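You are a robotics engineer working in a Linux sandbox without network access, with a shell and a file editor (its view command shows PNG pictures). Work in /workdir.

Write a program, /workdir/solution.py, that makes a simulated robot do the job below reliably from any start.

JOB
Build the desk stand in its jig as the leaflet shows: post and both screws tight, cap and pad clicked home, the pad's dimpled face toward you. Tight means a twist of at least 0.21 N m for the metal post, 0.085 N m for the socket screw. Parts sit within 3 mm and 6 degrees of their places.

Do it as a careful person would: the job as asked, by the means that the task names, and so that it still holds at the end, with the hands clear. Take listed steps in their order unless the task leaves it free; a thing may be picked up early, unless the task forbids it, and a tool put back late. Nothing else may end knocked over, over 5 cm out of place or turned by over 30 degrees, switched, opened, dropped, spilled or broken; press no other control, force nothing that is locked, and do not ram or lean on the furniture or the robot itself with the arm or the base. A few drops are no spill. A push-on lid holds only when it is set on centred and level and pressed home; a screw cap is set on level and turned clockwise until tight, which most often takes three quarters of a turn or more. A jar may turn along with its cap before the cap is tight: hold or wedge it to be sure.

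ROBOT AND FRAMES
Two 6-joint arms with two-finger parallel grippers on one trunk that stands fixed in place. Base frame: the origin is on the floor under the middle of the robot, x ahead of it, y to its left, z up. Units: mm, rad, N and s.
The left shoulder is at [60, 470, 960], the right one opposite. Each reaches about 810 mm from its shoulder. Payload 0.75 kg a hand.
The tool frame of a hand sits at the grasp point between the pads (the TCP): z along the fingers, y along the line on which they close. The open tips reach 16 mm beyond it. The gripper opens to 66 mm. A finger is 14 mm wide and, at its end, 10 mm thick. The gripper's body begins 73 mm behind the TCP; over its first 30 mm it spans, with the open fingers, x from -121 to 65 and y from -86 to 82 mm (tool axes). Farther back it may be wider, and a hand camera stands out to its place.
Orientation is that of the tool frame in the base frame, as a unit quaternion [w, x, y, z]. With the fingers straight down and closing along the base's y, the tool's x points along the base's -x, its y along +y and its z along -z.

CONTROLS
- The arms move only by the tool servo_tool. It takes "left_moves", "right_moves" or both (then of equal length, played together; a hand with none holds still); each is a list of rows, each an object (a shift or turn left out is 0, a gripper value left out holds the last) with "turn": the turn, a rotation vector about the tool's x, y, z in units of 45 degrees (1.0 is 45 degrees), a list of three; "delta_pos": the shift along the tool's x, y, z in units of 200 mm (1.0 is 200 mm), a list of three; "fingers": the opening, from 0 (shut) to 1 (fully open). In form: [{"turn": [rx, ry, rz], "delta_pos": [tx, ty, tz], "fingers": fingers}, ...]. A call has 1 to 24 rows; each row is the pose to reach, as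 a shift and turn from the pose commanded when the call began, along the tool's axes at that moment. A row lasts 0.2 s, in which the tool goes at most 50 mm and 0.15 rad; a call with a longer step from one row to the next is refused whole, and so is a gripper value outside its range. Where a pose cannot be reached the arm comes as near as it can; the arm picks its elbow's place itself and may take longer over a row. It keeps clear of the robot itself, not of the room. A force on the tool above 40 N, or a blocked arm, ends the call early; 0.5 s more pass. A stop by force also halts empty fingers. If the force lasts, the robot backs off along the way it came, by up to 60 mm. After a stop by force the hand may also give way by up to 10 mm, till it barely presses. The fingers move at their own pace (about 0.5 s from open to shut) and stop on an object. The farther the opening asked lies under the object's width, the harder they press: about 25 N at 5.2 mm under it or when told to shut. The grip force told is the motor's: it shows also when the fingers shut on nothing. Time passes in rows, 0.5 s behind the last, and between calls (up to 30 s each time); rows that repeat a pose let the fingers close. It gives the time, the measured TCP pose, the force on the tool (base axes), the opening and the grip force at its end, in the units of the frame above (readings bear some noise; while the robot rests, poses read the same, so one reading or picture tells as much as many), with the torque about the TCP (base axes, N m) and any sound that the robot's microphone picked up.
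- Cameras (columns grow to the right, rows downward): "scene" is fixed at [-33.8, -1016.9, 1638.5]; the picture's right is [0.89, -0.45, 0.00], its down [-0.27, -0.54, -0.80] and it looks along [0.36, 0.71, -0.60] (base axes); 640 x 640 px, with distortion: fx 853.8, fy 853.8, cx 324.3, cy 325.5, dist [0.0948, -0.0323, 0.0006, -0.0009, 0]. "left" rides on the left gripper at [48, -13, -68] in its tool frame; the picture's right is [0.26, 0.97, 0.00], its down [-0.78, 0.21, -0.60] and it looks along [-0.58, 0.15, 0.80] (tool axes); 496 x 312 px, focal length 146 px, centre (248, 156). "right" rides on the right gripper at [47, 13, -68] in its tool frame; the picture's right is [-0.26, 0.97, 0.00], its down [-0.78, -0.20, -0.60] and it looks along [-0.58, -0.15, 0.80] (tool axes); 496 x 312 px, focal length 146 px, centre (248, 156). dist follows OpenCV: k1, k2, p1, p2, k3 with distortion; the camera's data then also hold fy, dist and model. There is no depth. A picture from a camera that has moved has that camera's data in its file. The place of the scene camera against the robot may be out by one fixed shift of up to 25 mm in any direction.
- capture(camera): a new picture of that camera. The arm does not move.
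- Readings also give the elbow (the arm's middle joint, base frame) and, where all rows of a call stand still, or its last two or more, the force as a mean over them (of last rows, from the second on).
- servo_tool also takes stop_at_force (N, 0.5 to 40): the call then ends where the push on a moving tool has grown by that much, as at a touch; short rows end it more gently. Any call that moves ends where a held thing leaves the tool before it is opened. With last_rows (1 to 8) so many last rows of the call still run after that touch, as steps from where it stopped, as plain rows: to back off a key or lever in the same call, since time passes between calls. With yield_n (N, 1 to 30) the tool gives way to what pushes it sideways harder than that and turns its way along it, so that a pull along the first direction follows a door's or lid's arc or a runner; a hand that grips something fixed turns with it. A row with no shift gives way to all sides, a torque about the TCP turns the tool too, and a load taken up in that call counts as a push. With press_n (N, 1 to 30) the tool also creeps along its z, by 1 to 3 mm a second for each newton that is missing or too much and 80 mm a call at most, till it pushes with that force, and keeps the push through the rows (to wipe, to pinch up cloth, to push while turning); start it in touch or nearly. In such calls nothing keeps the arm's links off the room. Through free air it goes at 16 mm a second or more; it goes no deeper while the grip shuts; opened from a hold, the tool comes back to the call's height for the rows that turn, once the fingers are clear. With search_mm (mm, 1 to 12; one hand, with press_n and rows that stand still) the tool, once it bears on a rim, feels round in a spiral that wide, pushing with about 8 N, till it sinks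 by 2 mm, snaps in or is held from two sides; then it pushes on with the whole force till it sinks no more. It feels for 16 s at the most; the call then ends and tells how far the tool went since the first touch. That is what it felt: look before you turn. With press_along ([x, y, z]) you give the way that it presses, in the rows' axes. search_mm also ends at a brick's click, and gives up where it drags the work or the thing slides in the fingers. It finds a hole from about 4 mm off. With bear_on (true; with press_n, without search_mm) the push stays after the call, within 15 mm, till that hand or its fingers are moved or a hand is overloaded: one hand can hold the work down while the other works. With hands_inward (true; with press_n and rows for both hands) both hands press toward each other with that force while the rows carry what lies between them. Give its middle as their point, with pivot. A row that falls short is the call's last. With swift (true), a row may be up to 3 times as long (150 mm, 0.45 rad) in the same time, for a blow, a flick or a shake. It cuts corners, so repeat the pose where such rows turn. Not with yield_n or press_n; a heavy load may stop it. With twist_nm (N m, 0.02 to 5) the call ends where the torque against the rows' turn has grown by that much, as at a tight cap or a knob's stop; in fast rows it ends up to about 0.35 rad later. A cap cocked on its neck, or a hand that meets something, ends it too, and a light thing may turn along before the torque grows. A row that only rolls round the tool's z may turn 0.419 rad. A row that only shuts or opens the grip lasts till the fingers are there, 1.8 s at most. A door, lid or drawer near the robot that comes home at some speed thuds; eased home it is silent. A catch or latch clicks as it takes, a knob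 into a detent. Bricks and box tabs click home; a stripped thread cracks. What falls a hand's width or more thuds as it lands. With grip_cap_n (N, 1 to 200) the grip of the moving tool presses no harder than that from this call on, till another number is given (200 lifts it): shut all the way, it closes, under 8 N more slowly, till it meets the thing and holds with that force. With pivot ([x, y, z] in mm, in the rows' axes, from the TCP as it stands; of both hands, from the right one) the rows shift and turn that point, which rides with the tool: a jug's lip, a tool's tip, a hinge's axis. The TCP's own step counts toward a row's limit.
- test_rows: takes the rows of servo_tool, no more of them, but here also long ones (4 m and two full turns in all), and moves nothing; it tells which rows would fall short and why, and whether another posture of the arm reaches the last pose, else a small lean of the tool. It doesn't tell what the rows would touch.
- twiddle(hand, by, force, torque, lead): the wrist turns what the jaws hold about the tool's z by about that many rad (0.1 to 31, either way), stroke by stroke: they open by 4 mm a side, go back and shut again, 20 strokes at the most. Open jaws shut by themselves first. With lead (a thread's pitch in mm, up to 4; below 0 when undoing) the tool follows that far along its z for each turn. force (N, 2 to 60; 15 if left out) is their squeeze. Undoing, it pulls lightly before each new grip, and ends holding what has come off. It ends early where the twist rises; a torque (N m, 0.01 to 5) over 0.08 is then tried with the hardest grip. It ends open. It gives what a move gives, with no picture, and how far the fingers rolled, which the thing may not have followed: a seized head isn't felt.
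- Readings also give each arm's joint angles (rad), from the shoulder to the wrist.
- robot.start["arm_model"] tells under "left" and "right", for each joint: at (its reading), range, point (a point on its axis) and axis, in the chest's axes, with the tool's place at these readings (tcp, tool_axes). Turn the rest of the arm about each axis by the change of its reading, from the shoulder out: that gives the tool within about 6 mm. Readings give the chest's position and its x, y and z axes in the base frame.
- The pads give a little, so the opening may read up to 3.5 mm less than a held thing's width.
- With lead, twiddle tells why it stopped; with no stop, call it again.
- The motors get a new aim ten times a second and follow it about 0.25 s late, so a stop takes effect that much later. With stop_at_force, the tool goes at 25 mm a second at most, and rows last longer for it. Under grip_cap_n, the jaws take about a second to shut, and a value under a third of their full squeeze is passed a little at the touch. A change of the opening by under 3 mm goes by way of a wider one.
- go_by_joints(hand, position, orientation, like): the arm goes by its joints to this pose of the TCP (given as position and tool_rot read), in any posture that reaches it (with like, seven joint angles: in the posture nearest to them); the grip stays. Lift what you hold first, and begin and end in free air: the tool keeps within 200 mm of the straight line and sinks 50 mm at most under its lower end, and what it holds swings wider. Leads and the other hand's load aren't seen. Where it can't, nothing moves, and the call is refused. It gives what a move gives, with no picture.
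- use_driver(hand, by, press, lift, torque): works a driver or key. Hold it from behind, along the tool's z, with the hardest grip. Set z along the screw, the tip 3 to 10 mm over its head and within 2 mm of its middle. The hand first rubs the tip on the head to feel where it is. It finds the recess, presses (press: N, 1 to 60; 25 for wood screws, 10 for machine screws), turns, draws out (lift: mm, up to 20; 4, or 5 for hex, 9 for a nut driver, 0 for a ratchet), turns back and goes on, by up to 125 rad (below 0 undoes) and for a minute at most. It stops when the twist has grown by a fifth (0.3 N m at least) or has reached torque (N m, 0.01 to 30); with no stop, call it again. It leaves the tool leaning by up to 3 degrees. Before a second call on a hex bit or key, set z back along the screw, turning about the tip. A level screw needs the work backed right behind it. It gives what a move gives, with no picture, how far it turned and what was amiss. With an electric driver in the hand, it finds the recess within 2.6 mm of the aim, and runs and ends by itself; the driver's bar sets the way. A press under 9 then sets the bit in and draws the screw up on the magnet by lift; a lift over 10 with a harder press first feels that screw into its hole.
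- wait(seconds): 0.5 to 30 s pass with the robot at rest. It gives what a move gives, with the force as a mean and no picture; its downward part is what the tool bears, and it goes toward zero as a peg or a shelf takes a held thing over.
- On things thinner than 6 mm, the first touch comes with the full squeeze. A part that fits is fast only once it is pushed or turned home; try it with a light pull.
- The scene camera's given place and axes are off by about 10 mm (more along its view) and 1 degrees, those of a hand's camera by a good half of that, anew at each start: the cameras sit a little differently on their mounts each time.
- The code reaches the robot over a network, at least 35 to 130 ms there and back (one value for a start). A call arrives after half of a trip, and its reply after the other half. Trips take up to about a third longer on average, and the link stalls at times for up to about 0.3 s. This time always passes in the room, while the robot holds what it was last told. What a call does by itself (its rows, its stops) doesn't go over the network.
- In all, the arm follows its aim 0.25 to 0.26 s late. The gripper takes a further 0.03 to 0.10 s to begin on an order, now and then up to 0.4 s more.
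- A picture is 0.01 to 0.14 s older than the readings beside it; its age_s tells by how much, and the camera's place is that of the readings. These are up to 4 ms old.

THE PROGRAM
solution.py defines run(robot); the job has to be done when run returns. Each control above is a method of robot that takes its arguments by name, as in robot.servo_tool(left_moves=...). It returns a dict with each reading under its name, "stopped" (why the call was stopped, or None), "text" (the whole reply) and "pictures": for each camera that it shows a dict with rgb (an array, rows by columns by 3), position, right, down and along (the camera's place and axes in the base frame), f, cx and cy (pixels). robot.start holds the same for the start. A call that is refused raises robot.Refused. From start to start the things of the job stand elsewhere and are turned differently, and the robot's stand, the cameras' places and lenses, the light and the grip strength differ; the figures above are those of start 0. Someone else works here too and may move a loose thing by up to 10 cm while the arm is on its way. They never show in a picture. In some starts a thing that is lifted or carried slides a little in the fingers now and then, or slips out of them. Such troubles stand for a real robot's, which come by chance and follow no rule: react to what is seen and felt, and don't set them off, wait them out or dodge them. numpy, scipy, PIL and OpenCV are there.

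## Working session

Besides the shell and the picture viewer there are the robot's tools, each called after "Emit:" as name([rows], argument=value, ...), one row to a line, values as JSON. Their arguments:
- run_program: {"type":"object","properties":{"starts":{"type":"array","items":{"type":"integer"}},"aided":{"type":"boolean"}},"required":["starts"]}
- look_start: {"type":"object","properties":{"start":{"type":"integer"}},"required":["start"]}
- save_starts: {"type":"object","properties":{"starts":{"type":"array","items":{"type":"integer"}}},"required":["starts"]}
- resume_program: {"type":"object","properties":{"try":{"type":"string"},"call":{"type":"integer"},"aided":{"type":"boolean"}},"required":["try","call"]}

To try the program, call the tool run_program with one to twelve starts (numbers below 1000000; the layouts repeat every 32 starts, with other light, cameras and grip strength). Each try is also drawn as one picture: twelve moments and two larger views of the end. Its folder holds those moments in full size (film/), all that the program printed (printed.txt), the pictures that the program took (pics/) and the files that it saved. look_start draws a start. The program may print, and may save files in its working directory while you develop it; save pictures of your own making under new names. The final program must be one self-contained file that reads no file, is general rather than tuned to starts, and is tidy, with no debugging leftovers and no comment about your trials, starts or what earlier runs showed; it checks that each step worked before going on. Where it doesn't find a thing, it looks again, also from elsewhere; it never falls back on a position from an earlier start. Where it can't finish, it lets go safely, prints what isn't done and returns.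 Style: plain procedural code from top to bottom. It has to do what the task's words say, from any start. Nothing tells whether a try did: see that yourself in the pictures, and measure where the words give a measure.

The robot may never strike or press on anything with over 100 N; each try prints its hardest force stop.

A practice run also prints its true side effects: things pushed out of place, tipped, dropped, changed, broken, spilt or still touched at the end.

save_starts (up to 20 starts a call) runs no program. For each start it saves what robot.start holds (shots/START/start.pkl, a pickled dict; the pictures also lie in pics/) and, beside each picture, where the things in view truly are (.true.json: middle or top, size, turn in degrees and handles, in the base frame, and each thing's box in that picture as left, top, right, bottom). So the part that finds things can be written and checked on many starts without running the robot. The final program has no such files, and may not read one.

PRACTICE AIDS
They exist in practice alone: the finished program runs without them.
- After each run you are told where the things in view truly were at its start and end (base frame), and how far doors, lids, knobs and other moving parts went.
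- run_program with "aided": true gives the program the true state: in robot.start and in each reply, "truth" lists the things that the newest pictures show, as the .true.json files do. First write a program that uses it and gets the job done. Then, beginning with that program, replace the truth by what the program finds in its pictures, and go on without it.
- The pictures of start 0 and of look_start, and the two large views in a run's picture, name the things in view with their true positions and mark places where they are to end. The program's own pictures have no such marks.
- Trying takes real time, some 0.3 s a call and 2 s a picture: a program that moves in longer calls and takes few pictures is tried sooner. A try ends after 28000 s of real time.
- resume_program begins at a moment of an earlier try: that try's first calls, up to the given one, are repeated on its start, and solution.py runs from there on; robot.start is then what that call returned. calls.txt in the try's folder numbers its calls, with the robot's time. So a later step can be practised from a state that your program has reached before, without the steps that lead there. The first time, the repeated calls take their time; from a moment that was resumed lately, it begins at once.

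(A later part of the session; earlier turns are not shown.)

```bash
cd /workdir; cat src/p3_sight.py; cat tracer.py
```

```text
# ---------------------------------------------------------------- seeing

ANY_WAY = np.arange(0, 360, 7.5) * DEG
RINGS = {'nylon': (8.8, 2, True), 'dome': (23, 24, False)}


def project(view, points):
    """Pixels of points given in the camera's frame."""
    return view['f'] * points[..., :2] / np.maximum(points[..., 2:], 1) + view['centre']


def sample(image, pixels, way=cv2.INTER_LINEAR):
    pixels = pixels.astype(np.float32)
    return cv2.remap(image, pixels[..., 0], pixels[..., 1], way, borderMode=cv2.BORDER_REPLICATE)


def finger_points(points, side, gap):
    return (points + [0, gap / 2, 0]) * [1, side, 1]


def view_from(hand, picture):
    """A picture made ready for matching: its gradients, its thin edges and the pixels free of the fingers."""
    view = {'hand': hand, 'rgb': picture['rgb'], 'gap': gap_of(hand), 'f': picture['f'],
            'centre': np.array([picture['cx'], picture['cy']]) - .5,
            'joints': joints_at(hand, camera_reading(picture) @ invert(state['mount'][hand]), state['joints'][hand], .07 * DEG)}
    smooth = cv2.GaussianBlur(255 * (picture['rgb'].astype(np.float32) / 255) ** .8, (0, 0), .7)
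    gx, gy = cv2.Sobel(smooth, -1, 1, 0) / 8, cv2.Sobel(smooth, -1, 0, 1) / 8
    view['gradient'] = [(100 * g).astype(np.int16) for g in (gx, gy)]
    double = np.dstack([(gx * gx - gy * gy).mean(2), 2 * (gx * gy).mean(2)])
    strength, angle = np.hypot(double[..., 0], double[..., 1]) ** .5, np.arctan2(double[..., 1], double[..., 0]) / 2
    grid, step = np.dstack(np.mgrid[:angle.shape[0], :angle.shape[1]][::-1]), np.dstack([np.cos(angle), np.sin(angle)])
    ridge = (strength > 2) & (strength >= sample(strength, grid + step)) & (strength >= sample(strength, grid - step))
    covered = np.zeros(angle.shape, np.uint8)
    for side in (-1, 1):
        for half in (FINGER_BLADE, FINGER_ROOT):
            hull = project(view, apply(invert(camera_seat(hand)), finger_points(half, side, view['gap'])))
            cv2.fillConvexPoly(covered, cv2.convexHull(hull.round().astype(np.int32)), 1)
    view['free'] = cv2.dilate(covered, np.ones((5, 5))) == 0
    view['edges'] = (double * (view['free'] * ridge / (strength * (strength + 8) + 1e-6))[..., None]).astype(np.float32)
    return view


def snapshot(hand):
    view = view_from(hand, state['robot'].capture(camera=hand)['pictures'][hand])
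    set_joints(hand, view['joints'])
    return view


def finger_outline(view, seat):
    """Pixels along the clear edges of the open fingers, their outward normals, and which are the long ones."""
    pixels, normals, long = [], [], []
    for side in (-1, 1):
        near = side == SIDE[view['hand']]
        for k, edge in enumerate(FINGER_EDGES):
            if near and k == 3:
                continue
            a, b, inner = apply(invert(seat), finger_points(edge, side, view['gap']))
            share = (.25 if near else .6) if k == 4 else 1
            line = project(view, a + np.outer(np.linspace(0, share, 16 if k else 4), b - a))
            normal = (line[-1] - line[0])[::-1] * [-1, 1] / np.linalg.norm(line[-1] - line[0])
            pixels.append(line)
            normals += [normal * np.sign(normal @ (line[0] - project(view, inner)))] * len(line)
            long += [k < 3] * len(line)
    return np.vstack(pixels), np.array(normals), np.array(long)


def seat_camera(view):
    """Finds how the camera sits on its hand from the outline of the fingers."""
    hand = view['hand']
    grey = cv2.GaussianBlur(view['rgb'].astype(np.float32).mean(2), (0, 0), .6)
    flat = cv2.GaussianBlur(np.clip(grey, 30, 90), (0, 0), 2)
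    place = frame(p=MOUNT[hand][:3, 3])

    def outline(d):
        return finger_outline(view, place @ from_twist(d) @ invert(place) @ MOUNT[hand])

    def contrast(d):
        pixels, normals, long = outline(d)
        return (sample(flat, (pixels + 4 * normals)[None, long]) - sample(flat, (pixels - 4 * normals)[None, long])).mean()

    d = np.zeros(6)
    for step, n in ((4, 3), (2, 1), (1, 1)):
        d = max((d + np.r_[shift * step, 0, 0, 0] for shift in np.mgrid[-n:n + 1, -n:n + 1, -n:n + 1].reshape(3, -1).T), key=contrast)
    prior = np.diag(ARM_SPREAD[-6:] ** -2.)
    for reach in (7, 5, 4, 3, 3, 2, 2):
        pixels, normals, _ = outline(d)
        steps = np.arange(-reach - 1, reach + 1.01, .25)
        profile = sample(grey, pixels[:, None] + steps[:, None] * normals[:, None])
        rise, steps = profile[:, 4:] - profile[:, :-4], steps[2:-2]
        merit = rise * (sample(grey, pixels[:, None] + (steps[:, None] - 3) * normals[:, None]) < 80)
        best = merit.argmax(1)
        peak = np.maximum(rise - rise[np.arange(len(best)), best, None] / 2, 0) * (abs(steps - steps[best, None]) < 2.1)
        offset = (peak * steps).sum(1) / (peak.sum(1) + 1e-9)
        inside = ((pixels > 5) & (pixels < np.array(grey.shape[::-1]) - 6)).all(1)
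        weight = inside * (merit.max(1) > 12) / (1 + (3 * offset / reach) ** 2) ** 2
        H = np.array([((outline(d + 1e-4 * e)[0] - pixels) * normals).sum(1) / 1e-4 for e in np.eye(6)]).T
        information = H.T @ (H * weight[:, None])
        d = d + np.linalg.solve(information + prior, H.T @ (weight * offset) - prior @ d)
    state['errors'][hand][-6:] = d
    state['cov'][np.ix_(SLOT[hand][-6:], SLOT[hand][-6:])] = (
        np.linalg.inv(information + prior) + np.diag(spread(.3, .4, .1, .1) ** 2))


def visible_edges(view, camera, name, pose, margin=2.):
    """The edge points of a thing that the view shows: points, their directions and their weights."""
    solids, (middle, radius) = SHAPES[kind_of(name)], BALL[kind_of(name)]
    seen = invert(camera) @ pose
    eye = invert(seen)[:3, 3]
    distance = np.linalg.norm(eye - middle)
    step = max(1.2, distance / 75, radius / 40)
    points, ways = edge_points(solids, eye, step)
    ahead = apply(seen, points)
    pixels = project(view, ahead)
    keep = (ahead[:, 2] > 20) & ((pixels > 4) & (pixels < np.array(view['free'].shape[::-1]) - 5)).all(1)
    keep[keep] = view['free'][tuple(pixels[keep].round().astype(int).T[::-1])]
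    keep[keep] = ~hidden(solids, points[keep], eye, -.15)
    for other in things:
        if other != name and keep.any():
            into = invert(pose_of(other)) @ pose
            other_middle, other_radius = BALL[kind_of(other)]
            way = apply(invert(into), other_middle) - eye
            along = np.clip(way @ (middle - eye) / distance ** 2, 0, 1)
            if np.linalg.norm(way - along * (middle - eye)) < other_radius + radius:
                grow = margin if {things[other]['on'], things.get(name, {}).get('on')} & set(HANDS) else -.15
                keep[keep] = ~hidden(SHAPES[kind_of(other)], apply(into, points[keep]), apply(into, eye), grow)
    points, ways = points[keep], ways[keep]
    length = np.linalg.norm(project(view, apply(seen, points + step * ways)) - pixels[keep], axis=1)
    return points, ways, np.minimum(length / 1.8, 1)


def edge_layout(view, seen, points, ways):
    """Pixels and normals of edge points, and how the pixels move with a twist of the thing."""
    ahead = apply(seen, points)
    pixels = project(view, ahead)
    lens = np.zeros((len(points), 2, 3))
    lens[:, 0, 0] = lens[:, 1, 1] = 1
    lens[:, :, 2] = -ahead[:, :2] / ahead[:, 2:]
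    lens = (lens * view['f'] / ahead[:, 2, None, None]) @ seen[:3, :3]
    along = np.einsum('nij,nj->ni', lens, ways)
    normals = along[:, ::-1] * [-1, 1] / (np.linalg.norm(along, axis=1, keepdims=True) + 1e-9)
    return pixels, normals, np.concatenate([lens, np.cross(points[:, None], lens)], axis=2)


def doubled(normals):
    return np.stack([normals[..., 0] ** 2 - normals[..., 1] ** 2, 2 * normals[..., 0] * normals[..., 1]], axis=-1)


def widened(edges, blur):
    edges = cv2.GaussianBlur(edges, (0, 0), blur) * (2.5 * blur)
    return edges / np.maximum(1, np.hypot(edges[..., :1], edges[..., 1:]))


def edge_offsets(view, pixels, normals, width):
    """How far along its normal the nearest fitting edge lies from each pixel, and how clear it is."""
    steps = np.arange(-np.ceil(5 * width + 2), np.ceil(5 * width + 2) + 1) / 2
    gx, gy = (sample(g, pixels[:, None] + steps[:, None] * normals[:, None], cv2.INTER_CUBIC) / 100 for g in view['gradient'])
    nx, ny = normals[:, 0, None, None], normals[:, 1, None, None]
    along, across = np.sqrt(((gx * nx + gy * ny) ** 2).mean(2)), np.sqrt(((gy * nx - gx * ny) ** 2).mean(2))
    middle = along[:, 1:-1]
    peak = (middle > along[:, :-2]) & (middle >= along[:, 2:]) & (across[:, 1:-1] < .6 * middle) & (middle > 2)
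    merit = peak * middle / (middle + 20) * np.exp(-.5 * (steps[1:-1] / (width + .4)) ** 2)
    best, rows = merit.argmax(1), np.arange(len(pixels))
    a, b, c = (along[rows, best + k] for k in range(3))
    return steps[best + 1] + .25 * (a - c) / np.minimum(a - 2 * b + c, -1e-6), peak[rows, best] * b / (b + 8)


def search(view, seen, edges, cov):
    """The twist, within the doubt, that lays the edge points best on the picture's edges."""
    random = state['random']
    points, ways, weights = (e[::len(edges[0]) // 130 + 1] for e in edges)
    pixels, normals, motion = edge_layout(view, seen, points, ways)
    values, vectors = np.linalg.eigh(cov)
    root = vectors * np.sqrt(np.maximum(values, 0))
    effect = np.einsum('ni,nij->nj', normals, motion) @ root * np.sqrt(weights / weights.sum())[:, None]
    _, sizes, basis = np.linalg.svd(effect, full_matrices=False)
    root, sizes = (root @ basis.T)[:, sizes > .5], sizes[sizes > .5]
    if not len(sizes):
        return np.zeros(6)
    count = int(np.clip(30 * np.prod(np.maximum(sizes, 1)), 200, 3000))
    trials = random.normal(0, 1.3, (count, len(sizes)))
    blur = np.clip(sizes[0] / 4, 1.2, 4)
    for _ in range(4):
        moved = pixels + (motion.reshape(-1, 6) @ root @ trials.T).T.reshape(len(trials), -1, 2)
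        fit = (sample(widened(view['edges'], blur), moved) * doubled(normals)).sum(2) @ weights / weights.sum()
        best = trials[np.argsort(.004 * (trials ** 2).sum(1) - fit)[:24]]
        trials = np.vstack([best] + [best + random.normal(0, 1, best.shape) * np.minimum(.7 * blur / sizes, .6) for _ in range(14)])
        blur = max(.9, .65 * blur)
    return root @ best[0]


def contrast_of(view, seen, name):
    """How much a thing's silhouette differs in colour from the ring round it."""
    mask = np.zeros(view['free'].shape, np.uint8)
    for solid in SHAPES[kind_of(name)]:
        cv2.fillConvexPoly(mask, cv2.convexHull(project(view, apply(seen, outline_of([solid]))).round().astype(np.int32)), 1)
    near, far = (cv2.dilate(mask, np.ones((size, size))) > 0 for size in (5, 11))
    inside, ring = view['rgb'][(mask > 0) & view['free']], view['rgb'][far & ~near & view['free']]
    if min(len(inside), len(ring)) < 8:
        return 0.
    usual = np.median(ring, axis=0)
    inside, ring = (np.clip(5 * abs(colours - usual).max(1) / (usual.max() + 40), 0, 1).mean() for colours in (inside, ring))
    return inside - ring


def match(view, camera, name, pose, cov):
    """Fits a thing's edges to a view. Gives the twist to the fit, its information, its support and its size."""
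    edges = visible_edges(view, camera, name, pose)
    if edges[2].sum() < 8:
        return None
    twist = search(view, invert(camera) @ pose, edges, cov)
    points, ways, weights = visible_edges(view, camera, name, pose @ from_twist(twist))
    if weights.sum() < 8:
        return None
    for width in (1.1, .9, .7, .6, .6):
        pixels, normals, motion = edge_layout(view, invert(camera) @ pose @ from_twist(twist), points, ways)
        offsets, clear = edge_offsets(view, pixels, normals, width)
        H = np.einsum('ni,nij->nj', normals, motion)
        weight = weights * clear / (1 + (offsets / (1.3 * width)) ** 2) ** 2
        information, pull = H.T @ (H * weight[:, None]), H.T @ (weight * (offsets + H @ twist))
        twist = cov @ np.linalg.solve(np.eye(6) + 4 * information @ cov, 4 * pull)
    support = (weights * clear * np.exp(-.5 * (offsets / .8) ** 2)).sum() / weights.sum()
    if name in SCREWS and pose[2, 3] < TABLE + 20:
        support += .5 * contrast_of(view, invert(camera) @ pose @ from_twist(twist), name) - .15
    measured = twist + np.linalg.solve(information + np.diag(spread(100, 100, 200, 200) ** -2.), pull - information @ twist)
    return {'twist': measured, 'fit': twist, 'information': information, 'support': support, 'size': weights.sum()}


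def track(view, name, least=.25):
    """Refines a thing's pose, and the arm's errors, by a view. Gives the match, None where it isn't in view."""
    (camera, camera_J), (pose, J) = locate_camera(view['hand']), locate(name)
    middle, radius = BALL[kind_of(name)]
    way = apply(invert(pose), camera[:3, 3]) - middle
    distance = np.linalg.norm(way)
    if distance > 25 * radius or distance > 450 + radius or apply(invert(camera) @ pose, middle)[2] < -radius:
        return None
    J = adjoint(invert(pose)) @ (J - camera_J)
    # What the edge models themselves are good for: little doubt across the line of sight, more along it.
    slack = np.diag(spread(.15 + distance / 600, .15 + distance / 600, 30 / radius, 20 / radius) ** 2)
    slack[:3, :3] += np.outer(way, way) * ((.006 + .3 / (radius + 8)) * (3 if things[name]['on'] in HANDS else 1)) ** 2
    slack = adjoint(frame(p=middle)) @ slack @ adjoint(frame(p=middle)).T
    found = match(view, camera, name, pose, J @ state['cov'] @ J.T + slack)
    if found and found['support'] > least:
        correct(J, np.linalg.solve(np.eye(6) + found['information'] @ slack, found['information']), found['twist'])
    return found


def support_of(view, name, least=.25):
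    found = track(view, name, least) if name in things else None
    return found['support'] if found else 0.


def greys_at(view, name, points):
    """How light a view is at points of a thing; not a number where the fingers or the thing itself hide them."""
    seen = invert(locate_camera(view['hand'])[0]) @ pose_of(name)
    pixels = project(view, apply(seen, points))[None]
    shown = sample(np.pad(view['free'][1:-1, 1:-1], 1).astype(np.float32), pixels)[0] > .9
    shown &= ~hidden(SHAPES[kind_of(name)], points + .5 * UP, invert(seen)[:3, 3], 0)
    return np.where(shown, sample(view['rgb'], pixels)[0].mean(1), np.nan)


def find_tab(view):
    """Turns the foot to where a view shows its tab, dark between lighter flanks."""
    turns = np.arange(-180, 180, 1.) * DEG
    marks = np.array([(x, y, 3.5) for x in (-3, 3, -9.5, 9.5) for y in (-49, -53)])
    greys = greys_at(view, 'foot', np.vstack([apply(at(yaw=turn), marks) for turn in turns])).reshape(len(turns), -1)
    tab, flank = greys[:, :4].max(1), greys[:, 4:].min(1)
    contrast = np.convolve(np.nan_to_num((flank - tab) / (flank + tab + 20)), np.ones(5) / 5, 'same')
    if contrast.max() > .2 and abs(turns[contrast.argmax()]) > 2.5 * DEG:
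        things['foot']['pose'] = things['foot']['pose'] @ at(yaw=turns[contrast.argmax()])
        loosen('foot', spread(0, 0, 0, 1.5))


def has_its_tone(view, name):
    """Whether a ring on a part that could be mistaken for what lies under it shows as light or as dark as it should."""
    if kind_of(name) not in RINGS:
        return True
    radius, height, light = RINGS[kind_of(name)]
    greys = greys_at(view, name, np.array([apply(at(yaw=turn), np.array([radius, 0, height])) for turn in ANY_WAY]))
    right = (greys[np.isfinite(greys)] > .45 * np.percentile(view['rgb'].mean(2)[view['free']], 90)) == light
    return right.sum() > .7 * len(right)


def track_all(view, name):
    """Tracks the fixtures, what is built and one more thing. Gives how well that one shows."""
    for other in (*FIXTURES, *state['built']):
        if other != name:
            support_of(view, other)
    support = support_of(view, name)
    if name == 'foot' and support > .25:
        find_tab(view)
    return support


def look(hand, name):
    return track_all(snapshot(hand), name)


"""dev only: tracing and checkpoints"""
import os,pickle,cv2,numpy as np,main as M,hooks,dbg,sys,time
from main import *
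np.set_printoptions(suppress=True,precision=2,linewidth=220)
VERB={'out':False}
LOG={}
CAP={'end':1e9,'all':2900,'part':520,'troubles':6}
class Enough(BaseException): pass
def n(): return state['robot'].n
def log(*a,end='\n'):
    if 'f' not in LOG: LOG['f']=open('trace.txt','w')
    print(*a,end=end,file=LOG['f'],flush=True)
    if VERB['out']: print(*a,end=end)
def note(*a): log(f"[{n()}]",*a)
def say(*a): print(f"[{n()}]",*a,flush=True); note('##',*a) if not VERB['out'] else None
def f1(v): return '('+' '.join('%.1f'%x for x in v)+')'
last={}
T0=time.time()
def where(hand):
    x=held_by(hand)
    return f1(above_seat(x)) if x in SEATS and SEATS[x][0] in state['built']+['jig'] and np.linalg.norm(above_seat(x)[:2])<20 else ''
def true(name):
    c=[(P,t) for k,P,t in dbg.true_poses(state['robot'].truth or []) if k==kind_of(name)]
    if not c or name not in things: return ''
    E=pose_of(name); P,t=min(c,key=lambda c:np.linalg.norm(c[0][:3,3]-E[:3,3]))
    return 'est%s err%s tilt %d%s'%(E[:3,3].round().astype(int),f1(E[:3,3]-P[:3,3]),t,'' if kind_of(name) in ROUND else ' yaw %.0f/%.0f'%(yaw_of(E)/DEG,yaw_of(P)/DEG))
def wrap_fn(name):
    def deco(f):
        g=getattr(M,name); setattr(M,name,lambda *a,**k: f(g,*a,**k))
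    return deco
@wrap_fn('snapshot')
def _(g,hand):
    last['view']=g(hand); return last['view']
@wrap_fn('track')
def _(g,view,name,least=.25):
    r=g(view,name,least)
    if r and least<1: last.setdefault('sup',{})[name]=r['support']
    if r and least>1: last.setdefault('try',[]).append(r['support'])
    return r
@wrap_fn('track_all')
def _(g,view,name):
    last['sup']={}; s=g(view,name); hand=view['hand']
    t=' '.join(f"{a}:{b:.2f}" for a,b in last['sup'].items() if a==name or b<.25); last['s']=s
    x=held_by(hand)
    if x: T=things[x]['pose']; t+=f" in{f1(T[:3,3])} lean{f1(pose_of(x)[:2,2]/DEG)} {where(hand)}"
    tr=last.pop('try',[])
    if len(tr)==2 and tr[1]>=tr[0]+.05: note('SLID %.2f>%.2f'%tuple(tr),t,true(name))
    else: note('  look',hand[0],t)
    return s
@wrap_fn('order')
def _(g,control,**k):
    if state['reply']['time']>CAP['end']: raise Enough('time')
    try: r=g(control,**k)
    except BaseException as e:
        note('order',control,repr(e)[:150],state['reply'].get('heard')); raise
    if r['stopped'] or r.get('heard'):
        h=k.get('hand') or ('left' if 'left_moves' in k else 'right')
        note(control,(r['stopped'] or '')[:70],r.get('heard') or '','F',r[h+'_force'],'gap',r[h+'_finger_gap'],where(h))
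    return r
@wrap_fn('settle')
def _(g,hand,goal,spot,*a,**k):
    n0=n(); r=g(hand,goal,spot,*a,**k)
    if not VERB['out']: note('  settle',(n()-n0)//3,f1(-miss_of(hand,goal,spot)),'trim',f1(state['trim'][hand]),'stretch %.0f'%stretch(hand,goal))
    return r
@wrap_fn('sink')
def _(g,hand,d):
    r=g(hand,d); log('s%.0f:%.1f'%(d,r),end=' '); return r
@wrap_fn('wiggle')
def _(g,hand,a,b):
    w=where(hand); r=g(hand,a,b); note(w,'wiggle %.1f: %.1f'%(a,r),where(hand)); return r
@wrap_fn('line_up')
def _(g,name,hand,shift):
    w=where(hand); g(name,hand,shift); note(w,'lined',where(hand),'play',f1(state['play']/DEG*10))
@wrap_fn('glide')
def _(g,hand,*a):
    g(hand,*a); note('glide',where(hand))
@wrap_fn('wind_up')
def _(g,hand,torque,*a):
    last['tw']=[]; r=g(hand,torque,*a); note('wind_up %.3f'%torque,r,' '.join('%.2f'%x for x in last.pop('tw'))); return r
@wrap_fn('twist_on')
def _(g,*a):
    r=g(*a); last.get('tw',[]).append(r); return r
def tru(*keys): return [(t['name'][:3],[int(c) for c in t['centre']],t['tilt'],int(t['yaw'])) for t in state['robot'].truth or [] if t['name'][:5] in keys and t['centre'][2]>800]
@wrap_fn('roll_to')
def _(g,hand,aim,roll,pace):
    q=roll_of(hand); z=pose_of(hand)[:3,3]; F=state['reply'][hand+'_gripper_force']; r=g(hand,aim,roll,pace)
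    if roll>q: note('stroke %.2f gap %.1f F %.0f d%s z %.1f M %.2f'%(roll_of(hand)-q,gap_of(hand),F,f1(pose_of(hand)[:3,3]-z),z[2]-16.5,twist_on(hand)),tru('socke','arm c','metal'))
    return r
@wrap_fn('plan_carry')
def _(g,name,*a):
    way=g(name,*a); state['width']=way['width']; spot=way['spot']
    note('PLAN',name,way['hand'],'cost %.1f'%way['cost'],'tilt',round(np.arccos(-way['grip'][2,2])/DEG),'w',way['width'],'LYING'*is_lying(pose_of(name)),'' if spot is None else 'relay %s%s'%(spot[:2,3].round(),' lying'*is_lying(spot))); return way
@wrap_fn('backing')
def _(g,name,pose,views,*a):
    r=g(name,pose,views,*a)
    if 'bk' in last: last['bk'].append(r)
    return r
@wrap_fn('seen_close')
def _(g,name,guesses,*a):
    last['bk']=[]; r=g(name,guesses,*a); note('seen_close',name,r,guesses[0][:3,3].round(),' '.join('%.0f'%(100*x) for x in last.pop('bk')),'LYING'*(r and is_lying(pose_of(name))),true(name)); shot('close_'+name); return r
@wrap_fn('shows_seated')
def _(g,name,*a):
    r=g(name,*a); note('shows_seated',name,r,'%.2f lie%s'%(last['s'],f1(to_twist(invert(seat_of(name))@pose_of(name))/[1,1,1,DEG,DEG,DEG])),true(name)); shot('seated_'+name); return r
@wrap_fn('pin')
def _(g,name,spot,base,*a):
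    w=where(things[name]['on']) if things[name]['on'] in HANDS else ''
    g(name,spot,base,*a)
    if base[:3]=='cup' and w: note('touch',w,where(things[name]['on']))
@wrap_fn('feed')
def _(g,hand):
    g(hand); note('feed',where(hand))
@wrap_fn('grasp')
def _(g,name,way):
    state['width']=way['width']; g(name,way); note('grasp',name,way['hand'],'gap',gap_of(way['hand']),'F',state['reply'][way['hand']+'_gripper_force'])
@wrap_fn('approach')
def _(g,name,way):
    r=g(name,way); note('approach',name,r,'%.2f'%last['s'],true(name)); return r
for fn in ('pick','bring','set_down','let_go','tighten','enter','lower','press_home','find_again','centre','tamp','insert'):
    def f(g,name,*a,fn=fn):
        r=g(name,*a); h=[x for x in HANDS if held_by(x)]
        note(fn,name,'' if r is None else r,(where(h[0])+' gap %.1f'%gap_of(h[0])) if h else '',true(name))
        if fn in('bring','set_down','pick'): shot(fn+'_'+name)
        if fn=='bring': state['way']=a[0]; save(name+'_hover')
        return r
    wrap_fn(fn)(f)
@wrap_fn('make_room')
def _(g,name):
    was=state['dragged']; g(name)
    if state['dragged']!=was: say('DRAGGED for',name,true('pad'),true('rack')); shot('drag')
@wrap_fn('persist')
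def _(g,step,*a):
    CAP['end']=min(CAP['all'],state['reply']['time']+CAP['part']*(1.5 if a and a[0] in THREADS else 1))
    if step is M.secure and M.clicks_due()<=0: return
    r=g(step,*a); save(a[0] if a else step.__name__+(state['built'][-1] if step is M.secure else '')); return r
def save(tag):
    pickle.dump(({k:v for k,v in state.items() if k!='robot'},dict(things),n()),open(f'ck_{tag}.pkl','wb')); note('CK',tag,'%.0f %.0f'%(state['reply']['time'],time.time()-T0))
def restore(robot,path):
    s,t,k=pickle.load(open(path,'rb')); state.clear(); state.update(lost={},done=[],dropped=None,dragged=False); state.update(s); things.clear(); things.update(t)
    state['robot']=hooks.Recorder(robot,k) if not isinstance(robot,hooks.Replay) else robot
def shot(tag,crop=(130,0,370,190)):
    if 'view' in last and not os.environ.get('NOSHOT'): cv2.imwrite(f'o_{n():04d}_{tag}.jpg',dbg.overlay(last['view'],crop=crop,S=3)[...,::-1])
_print=print
def _p(*a,**k):
    note('!!',*a); _print(f'[{n()}]',*a,**k); CAP['troubles']-=1
    if CAP['troubles']<=0: raise Enough('troubles')
def guard(f,*a):
    try: f(*a)
    except Enough as e: note('!! ENOUGH',e); _print('enough',e,n(),len(state['done']))
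M.print=_p
```

```bash
cd /workdir; cat part.sh; for s in 13 60; do echo == $s; grep -n -A200 "feed" runs/043_start$s/trace.txt | grep -E "stroke|wind_up|settle|!!|tighten" | head -48 | cut -c1-170; done
```

```text
#!/bin/bash
# part.sh RUN PART [all]: trace of one part's step
python - "$@" <<'P' | cut -c1-${W:-175}
import sys,re
run,part=sys.argv[1:3]; L=open(f'/workdir/runs/{run}/trace.txt').read().split('\n'); blocks=[[]]
for l in L:
    blocks[-1].append(l)
    if ' CK ' in l and 'hover' not in l: blocks.append([])
b=next((b for b in blocks if b and f' CK {part} ' in b[-1]),blocks[-1])
for l in b:
    if len(sys.argv)>3 or not re.match(r'\[\d+\]   ',l) and ' CK ' not in l: print(l)
P
== 13
481-[906]   settle 1 (0.3 -0.7 -0.3) trim (-1.2 -0.3 0.4) stretch 509
482-[909] stroke 3.14 gap 8.6 F 33 d(1.2 0.1 -0.9) z 912.8 M 0.02 [('arm', [416, -115, 892], 3, -87), ('met', [415, -95, 850], 0, -19), ('soc', [418, -146, 911], 3, 49)]
484-[916]   settle 1 (0.1 -0.4 0.1) trim (-1.2 -0.0 0.4) stretch 509
485-[919] stroke 3.14 gap 8.5 F 33 d(0.4 -0.6 -1.1) z 912.6 M 0.00 [('arm', [416, -115, 892], 4, -88), ('met', [415, -95, 850], 0, -19), ('soc', [417, -146, 910], 4, -130
487-[926]   settle 1 (-0.7 0.1 -0.9) trim (-0.9 -0.1 0.8) stretch 508
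488-[929] stroke 3.14 gap 8.5 F 34 d(-0.2 0.0 -0.5) z 911.5 M 0.02 [('arm', [415, -115, 892], 3, -92), ('met', [415, -95, 850], 0, -18), ('soc', [414, -146, 910], 3, 51)]
490-[936]   settle 1 (0.1 -0.3 0.4) trim (-0.9 0.0 0.6) stretch 507
491-[939] stroke 3.14 gap 8.6 F 33 d(-1.0 0.6 -0.5) z 912.1 M -0.01 [('arm', [415, -115, 892], 3, -91), ('met', [415, -95, 850], 0, -18), ('soc', [414, -146, 909], 3, -12
492-[942]   settle 0 (0.3 -0.3 0.3) trim (-0.9 0.0 0.6) stretch 507
493-[945] stroke 3.14 gap 8.7 F 33 d(-0.5 0.5 -0.7) z 912.1 M 0.03 [('arm', [415, -116, 892], 3, -91), ('met', [415, -95, 850], 0, -19), ('soc', [414, -146, 909], 3, 55)]
494-[951]   settle 1 (0.2 0.0 0.4) trim (-1.0 0.0 0.4) stretch 507
495-[954] stroke 3.14 gap 8.3 F 33 d(-0.4 0.3 -0.2) z 911.2 M 0.01 [('arm', [415, -115, 892], 3, -91), ('met', [415, -95, 850], 0, -18), ('soc', [414, -146, 909], 3, -123
497-[958]   settle 0 (-0.2 0.6 -0.0) trim (-1.0 0.0 0.4) stretch 507
498-[961] stroke 3.14 gap 8.3 F 33 d(0.9 -0.9 -0.9) z 911.8 M -0.02 [('arm', [416, -115, 892], 3, -88), ('met', [415, -95, 850], 0, -18), ('soc', [416, -146, 908], 3, 58)
500-[968]   settle 1 (0.4 -0.1 -0.4) trim (-1.2 0.1 0.7) stretch 507
501-[971] stroke 3.14 gap 8.3 F 33 d(-0.2 0.3 -0.1) z 910.5 M 0.03 [('arm', [415, -115, 892], 3, -90), ('met', [415, -95, 850], 0, -18), ('soc', [415, -146, 908], 3, -122
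502-[977]   settle 1 (-0.5 0.3 0.0) trim (-1.0 -0.1 0.6) stretch 507
503-[980] stroke 3.14 gap 8.4 F 33 d(0.3 -0.8 -0.4) z 910.9 M -0.05 [('arm', [415, -115, 892], 3, -90), ('met', [415, -95, 850], 0, -18), ('soc', [415, -145, 907], 3, 58)
505-[984]   settle 0 (-0.2 0.1 -0.2) trim (-1.0 -0.1 0.6) stretch 507
506-[987] stroke 3.15 gap 8.3 F 33 d(-0.4 0.5 -0.3) z 910.7 M -0.01 [('arm', [415, -115, 892], 2, -92), ('met', [415, -95, 850], 0, -18), ('soc', [414, -146, 907], 2, -12
507-[993]   settle 1 (-0.0 -0.0 0.2) trim (-0.9 -0.1 0.5) stretch 507
508-[996] stroke 3.14 gap 8.2 F 33 d(-0.8 1.4 0.4) z 910.5 M 0.02 [('arm', [415, -115, 892], 1, -91), ('met', [415, -95, 850], 0, -18), ('soc', [415, -145, 907], 1, 60)]
510-[1003]   settle 1 (-0.1 0.7 0.2) trim (-0.9 -0.5 0.4) stretch 507
511-[1005] stroke 2.42 gap 8.3 F 32 d(-0.1 0.4 -0.0) z 911.4 M 0.04 [('arm', [415, -116, 892], 0, -92), ('met', [415, -95, 850], 0, -19), ('soc', [414, -145, 908], 0, -79
512-[1006] stroke 0.71 gap 8.3 F 33 d(0.1 -0.1 0.1) z 911.3 M 0.07 [('arm', [415, -115, 892], 0, -92), ('met', [415, -95, 850], 0, -19), ('soc', [414, -145, 908], 0, -120
513-[1011] wind_up 0.080 True 0.07 0.08 0.11 0.11 0.04
515-[1018]   settle 1 (0.1 -0.5 -0.3) trim (-0.9 -0.2 0.5) stretch 508
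516-[1020] stroke 0.78 gap 8.4 F 33 d(-0.3 0.5 -0.3) z 911.0 M 0.10 [('arm', [415, -115, 892], 0, -92), ('met', [416, -95, 850], 0, -19), ('soc', [414, -145, 908], 0, -15
517-[1025] wind_up 0.080 True 0.10 0.09 0.16 0.18 0.15
519-[1031]   settle 1 (0.3 -0.5 0.4) trim (-1.1 0.1 0.3) stretch 508
520-[1033] stroke 0.79 gap 8.4 F 33 d(-0.3 0.5 -0.3) z 911.7 M 0.05 [('arm', [415, -116, 892], 0, -93), ('met', [416, -95, 850], 0, -19), ('soc', [414, -145, 908], 0, -16
521-[1034] stroke 0.79 gap 8.8 F 34 d(-0.1 0.2 -0.4) z 911.4 M 0.02 [('arm', [415, -116, 892], 0, -93), ('met', [416, -95, 850], 0, -19), ('soc', [414, -145, 908], 0, -17
522-[1035] stroke 0.78 gap 8.9 F 33 d(-0.2 0.2 -0.2) z 910.9 M 0.11 [('arm', [415, -116, 892], 0, -93), ('met', [416, -95, 850], 0, -19), ('soc', [414, -145, 908], 0, -17
523-[1040] wind_up 0.080 True 0.11 0.13 0.08 0.05 0.04
525-[1046]   settle 1 (-0.3 -0.2 -0.4) trim (-0.9 0.2 0.6) stretch 508
526-[1048] stroke 0.79 gap 8.2 F 33 d(0.0 0.2 -0.0) z 910.9 M 0.03 [('arm', [415, -116, 892], 0, -93), ('met', [416, -95, 850], 0, -19), ('soc', [413, -145, 908], 0, -173
527-[1049] stroke 0.79 gap 8.9 F 33 d(0.9 -0.1 -0.1) z 910.9 M 0.06 [('arm', [415, -116, 892], 0, -93), ('met', [416, -95, 850], 0, -19), ('soc', [413, -145, 908], 0, -17
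528-[1054] wind_up 0.080 True 0.06 0.03 0.07 0.07 0.10
530-[1057] tighten screw1   est[ 414 -149  898] err(0.5 -4.4 -1.2) tilt 0
536-[1066]   settle 1 (-0.3 0.4 0.1) trim (-0.7 -0.0 0.5) stretch 541
545-[1084]   settle 1 (-0.9 0.2 -1.0) trim (-0.3 -0.1 1.0) stretch 526
554-[1111]   settle 5 (0.0 -0.1 -0.4) trim (0.5 1.5 4.1) stretch 559
555-[1116] !! Trouble: the fingers missed the holder
565-[1136]   settle 2 (0.4 0.6 0.6) trim (-0.5 1.7 1.2) stretch 559
573-[1151]   settle 2 (0.1 0.5 0.2) trim (-0.5 -0.7 0.4) stretch 493
575-[1161]   settle 3 (-0.4 0.2 -0.4) trim (-0.6 -0.9 -0.2) stretch 493
577-[1165]   settle 1 (0.2 -0.0 0.4) trim (-0.7 -0.9 -0.5) stretch 492
579-[1169]   settle 1 (-0.2 0.1 -0.8) trim (-0.6 -1.0 0.0) stretch 492
== 60
480-[930]   settle 3 (-0.2 -0.0 0.1) trim (-0.7 -0.6 -0.5) stretch 474
481-[933] stroke 3.10 gap 8.7 F 32 d(-0.2 0.7 -0.7) z 913.5 M 0.04 [('arm', [365, -115, 892], 4, -90), ('met', [365, -94, 850], 0, -163), ('soc', [364, -146, 911], 4, 94)
482-[939]   settle 1 (-0.2 0.1 -0.7) trim (-0.6 -0.7 -0.1) stretch 474
483-[942] stroke 3.12 gap 8.8 F 34 d(-0.4 0.3 -0.8) z 911.4 M 0.03 [('arm', [365, -115, 892], 4, -90), ('met', [365, -94, 850], 0, -163), ('soc', [364, -146, 910], 4, -77
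485-[952]   settle 2 (0.0 0.0 -0.2) trim (-0.9 -0.5 -0.5) stretch 473
486-[955] stroke 3.10 gap 8.4 F 33 d(-0.3 0.6 -0.1) z 912.4 M -0.00 [('arm', [365, -115, 892], 3, -91), ('met', [365, -95, 850], 0, -163), ('soc', [364, -146, 910], 3, 11
488-[962]   settle 1 (0.3 0.2 0.3) trim (-1.0 -0.7 -0.7) stretch 473
489-[965] stroke 3.11 gap 8.5 F 33 d(-0.5 0.5 -0.4) z 912.8 M -0.00 [('arm', [365, -116, 892], 4, -91), ('met', [365, -95, 850], 0, -163), ('soc', [364, -146, 909], 4, -6
490-[977]   settle 3 (0.3 -0.2 0.6) trim (-1.1 -0.6 -0.4) stretch 473
491-[980] stroke 3.11 gap 8.2 F 33 d(-1.0 1.2 -0.3) z 912.7 M -0.01 [('arm', [365, -116, 892], 4, -91), ('met', [365, -95, 850], 0, -163), ('soc', [364, -146, 909], 4, 12
493-[987]   settle 1 (0.1 -0.3 0.4) trim (-1.2 -0.4 -0.6) stretch 473
494-[990] stroke 3.11 gap 7.6 F 33 d(-0.7 1.1 -0.0) z 912.4 M 0.04 [('arm', [365, -116, 892], 4, -91), ('met', [365, -95, 850], 0, -163), ('soc', [364, -146, 908], 4, -58
496-[997]   settle 1 (-0.5 0.5 -0.2) trim (-0.9 -0.7 -0.5) stretch 473
497-[1000] stroke 3.11 gap 7.6 F 33 d(-0.1 0.2 0.2) z 911.8 M 0.04 [('arm', [365, -116, 892], 4, -91), ('met', [365, -95, 850], 0, -163), ('soc', [364, -146, 908], 4, 122
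499-[1007]   settle 1 (0.4 -0.0 0.6) trim (-1.2 -0.6 -0.8) stretch 473
500-[1010] stroke 3.11 gap 7.8 F 33 d(-0.5 0.5 -0.1) z 912.1 M -0.01 [('arm', [365, -116, 892], 4, -90), ('met', [366, -95, 850], 0, -163), ('soc', [365, -146, 907], 4, -
501-[1016]   settle 1 (-0.3 0.4 -0.0) trim (-1.0 -0.8 -0.8) stretch 472
502-[1019] stroke 3.11 gap 7.8 F 33 d(-0.2 0.4 0.0) z 911.4 M 0.04 [('arm', [365, -116, 892], 3, -91), ('met', [366, -95, 850], 0, -163), ('soc', [364, -146, 907], 3, 122
504-[1026]   settle 1 (-0.0 -0.2 -0.3) trim (-1.0 -0.7 -0.6) stretch 473
505-[1029] stroke 3.11 gap 7.6 F 33 d(-1.4 1.9 0.5) z 911.5 M 0.05 [('arm', [365, -116, 892], 3, -92), ('met', [366, -95, 850], 0, -163), ('soc', [363, -146, 907], 2, -58
507-[1039]   settle 2 (-0.1 -0.0 0.4) trim (-0.6 -1.0 -0.6) stretch 473
508-[1042] stroke 3.11 gap 7.4 F 33 d(-1.1 1.6 0.1) z 912.1 M 0.02 [('arm', [365, -116, 892], 1, -92), ('met', [366, -95, 850], 0, -163), ('soc', [363, -146, 908], 1, 123
510-[1052]   settle 2 (-0.1 0.3 -0.2) trim (-1.0 -0.7 -0.5) stretch 472
511-[1054] stroke 2.79 gap 7.9 F 33 d(-0.6 2.1 0.2) z 912.0 M 0.08 [('arm', [365, -116, 892], 0, -92), ('met', [366, -95, 850], 0, -163), ('soc', [364, -146, 908], 0, -38
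512-[1060] wind_up 0.090 True 0.08 0.05 0.04 0.07 0.09 0.10
514-[1067]   settle 1 (-0.1 0.3 0.3) trim (-0.9 -0.9 -0.7) stretch 473
515-[1069] stroke 0.78 gap 7.5 F 33 d(-0.3 0.5 0.0) z 912.7 M 0.14 [('arm', [365, -116, 892], 0, -93), ('met', [366, -95, 850], 0, -163), ('soc', [364, -145, 908], 0, -10
516-[1074] wind_up 0.090 True 0.14 0.14 0.14 0.17 0.20
518-[1080]   settle 1 (-0.2 0.3 0.0) trim (-0.8 -1.0 -0.7) stretch 473
519-[1082] stroke 0.78 gap 8.8 F 33 d(-0.7 1.1 0.2) z 912.6 M 0.06 [('arm', [365, -116, 892], 0, -93), ('met', [366, -95, 850], 0, -163), ('soc', [364, -145, 908], 0, -13
520-[1083] stroke 0.77 gap 7.8 F 34 d(-0.3 0.7 -0.3) z 912.8 M 0.17 [('arm', [366, -116, 892], 1, -93), ('met', [366, -95, 850], 0, -163), ('soc', [364, -145, 908], 1, -1
521-[1088] wind_up 0.090 True 0.17 0.23 0.16 0.14 0.11
523-[1094]   settle 1 (0.3 -0.3 -0.2) trim (-1.0 -0.9 -0.6) stretch 472
524-[1096] stroke 0.78 gap 8.2 F 33 d(-1.1 1.4 -0.2) z 912.7 M 0.11 [('arm', [366, -115, 892], 1, -94), ('met', [366, -95, 851], 0, -163), ('soc', [364, -145, 908], 1, -1
525-[1101] wind_up 0.090 True 0.11 0.10 0.11 0.08 0.00
527-[1104] tighten screw1   est[ 359 -146  899] err(-4.0 -1.5 -0.2) tilt 0
533-[1116]   settle 2 (-0.1 0.0 -0.4) trim (-0.9 -0.8 1.2) stretch 546
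543-[1136]   settle 1 (-0.3 -0.9 0.5) trim (-0.7 -0.3 1.0) stretch 513
551-[1150]   settle 2 (-1.0 0.1 0.3) trim (-0.9 -1.1 -1.3) stretch 407
553-[1154]   settle 1 (-0.0 -0.2 0.1) trim (-0.9 -1.0 -1.4) stretch 407
555-[1158]   settle 1 (0.1 -0.3 0.4) trim (-1.0 -0.9 -1.6) stretch 407
557-[1162]   settle 1 (-0.1 0.1 -0.4) trim (-0.9 -0.9 -1.3) stretch 407
572-[1197]   settle 4 (0.4 0.3 0.4) trim (-1.2 -0.2 0.5) stretch 542
580-[1210]   settle 2 (0.4 0.3 0.0) trim (-1.1 -1.0 -1.0) stretch 438
598-[1237]   settle 2 (-0.4 -0.1 -0.3) trim (-3.6 -0.3 -0.6) stretch 260
606-[1250]   settle 2 (-0.1 -0.0 0.2) trim (-1.0 -0.9 -0.4) stretch 464
608-[1254]   settle 1 (0.1 -0.3 0.3) trim (-1.1 -0.7 -0.6) stretch 463
610-[1258]   settle 1 (-0.3 0.2 -0.8) trim (-0.9 -0.8 -0.1) stretch 463
```

```bash
cd /workdir; sed -n 531,566p runs/043_start13/trace.txt | cut -c1-170; echo; grep -n -B14 -A3 "missed the holder" runs/043_start18/trace.txt | cut -c1-170; grep DRAG runs/043_start1[38]/printed.txt
```

```text
[1057] CK screw1 1412 1711
[1059]   look r cap:0.60
[1061]   look r cap:0.56
[1061] approach cap True 0.56 est[417 -98 899] err(0.6 -3.5 0.9) tilt 0
[1063]   look r cap:0.56
[1066]   settle 1 (-0.3 0.4 0.1) trim (-0.7 -0.0 0.5) stretch 541
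[1067] grasp cap right gap 37.9 F 32.8
s4:0.1 s4:0.2 [1073] wait  snap F [-7.4, -6.2, 9.4] gap 37.9 
s4:0.9 [1073] press_home cap True  est[417 -98 899] err(0.6 -4.5 1.9) tilt 0
[1075] CK securescrew1 1437 1738
[1077]   look r collar:0.00 arm:0.01 pad:0.50
[1079]   look r jig:0.25 sleeve:0.00 collar:0.01 cap:0.00 arm:0.00 pad:0.52
[1079] approach pad True 0.52 est[ 575 -494  759] err(-1.9 -7.6 -0.0) tilt 0 yaw -94/-94
[1081]   look r sleeve:0.00 collar:0.15 arm:0.16 pad:0.49
[1084]   settle 1 (-0.9 0.2 -1.0) trim (-0.3 -0.1 1.0) stretch 526
[1085] grasp pad right gap 7.1 F 33.0
[1089]   look r jig:0.08 sleeve:0.00 collar:0.00 cap:0.00 arm:0.00 pad:0.48
[1089] ## DRAGGED for holder est[ 538 -491  759] err(-2.9 -6.6 -0.1) tilt 0 yaw -95/-94 
[1089] PLAN holder right cost 4.7 tilt 24 w 17.5  
[1092]   look r holder:0.46
[1094]   look r holder:0.49
[1094] approach holder True 0.49 est[ 651 -459  750] err(-3.3 -8.1 0.0) tilt 0 yaw 54/54
[1096]   look r holder:0.49
[1111]   settle 5 (0.0 -0.1 -0.4) trim (0.5 1.5 4.1) stretch 559
[1116] !! Trouble: the fingers missed the holder
[1121]   look r 
[1123]   look r 
[1123] seen_close holder True [ 651. -459.  750.] 52 52  est[ 650 -458  750] err(-3.0 -8.3 0.0) tilt 0 yaw 53/54
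[1123] find_again holder   est[ 650 -458  750] err(-3.0 -8.3 0.0) tilt 0 yaw 53/54
[1123] PLAN holder right cost 5.2 tilt 24 w 17.5  
[1126]   look r holder:0.50
[1128]   look r holder:0.50
[1128] approach holder True 0.50 est[ 650 -458  750] err(-3.3 -7.8 0.0) tilt 0 yaw 54/54
[1130]   look r holder:0.47
[1136]   settle 2 (0.4 0.6 0.6) trim (-0.5 1.7 1.2) stretch 559
[1137] grasp holder right gap 16.9 F 32.6

564-[1254]   look r pad:0.60
565-[1256]   look r pad:0.60
566-[1256] approach pad True 0.60 est[ 588 -390  759] err(-3.5 8.4 0.1) tilt 0 yaw -85/-86
567-[1258]   look r pad:0.58
568-[1261]   settle 1 (-0.2 0.3 -1.1) trim (-0.6 -0.4 1.3) stretch 545
569-[1262] grasp pad right gap 7.1 F 33.0
570-[1266]   look r pad:0.55
571-[1266] ## DRAGGED for holder est[ 553 -393  759] err(-5.3 6.7 -0.2) tilt 0 yaw -85/-86 
572-[1266] PLAN holder right cost 4.7 tilt 24 w 17.5  
573-[1269]   look r holder:0.52
574-[1271]   look r holder:0.50
575-[1271] approach holder True 0.50 est[ 656 -390  750] err(-6.0 9.0 0.0) tilt 0 yaw 57/56
576-[1273]   look r holder:0.42
577-[1276]   settle 1 (-0.5 0.1 0.1) trim (-0.3 -0.4 1.2) stretch 567
578:[1281] !! Trouble: the fingers missed the holder
579-[1285]   look r 
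580-[1287]   look r 
581-[1287] seen_close holder True [ 656. -390.  750.] 50 51  est[ 656 -390  750] err(-5.3 10.4 0.0) tilt 0 yaw 56/55
runs/043_start13/printed.txt:[1089] DRAGGED for holder est[ 538 -491  759] err(-2.9 -6.6 -0.1) tilt 0 yaw -95/-94 
runs/043_start18/printed.txt:[1266] DRAGGED for holder est[ 553 -393  759] err(-5.3 6.7 -0.2) tilt 0 yaw -85/-86 
```

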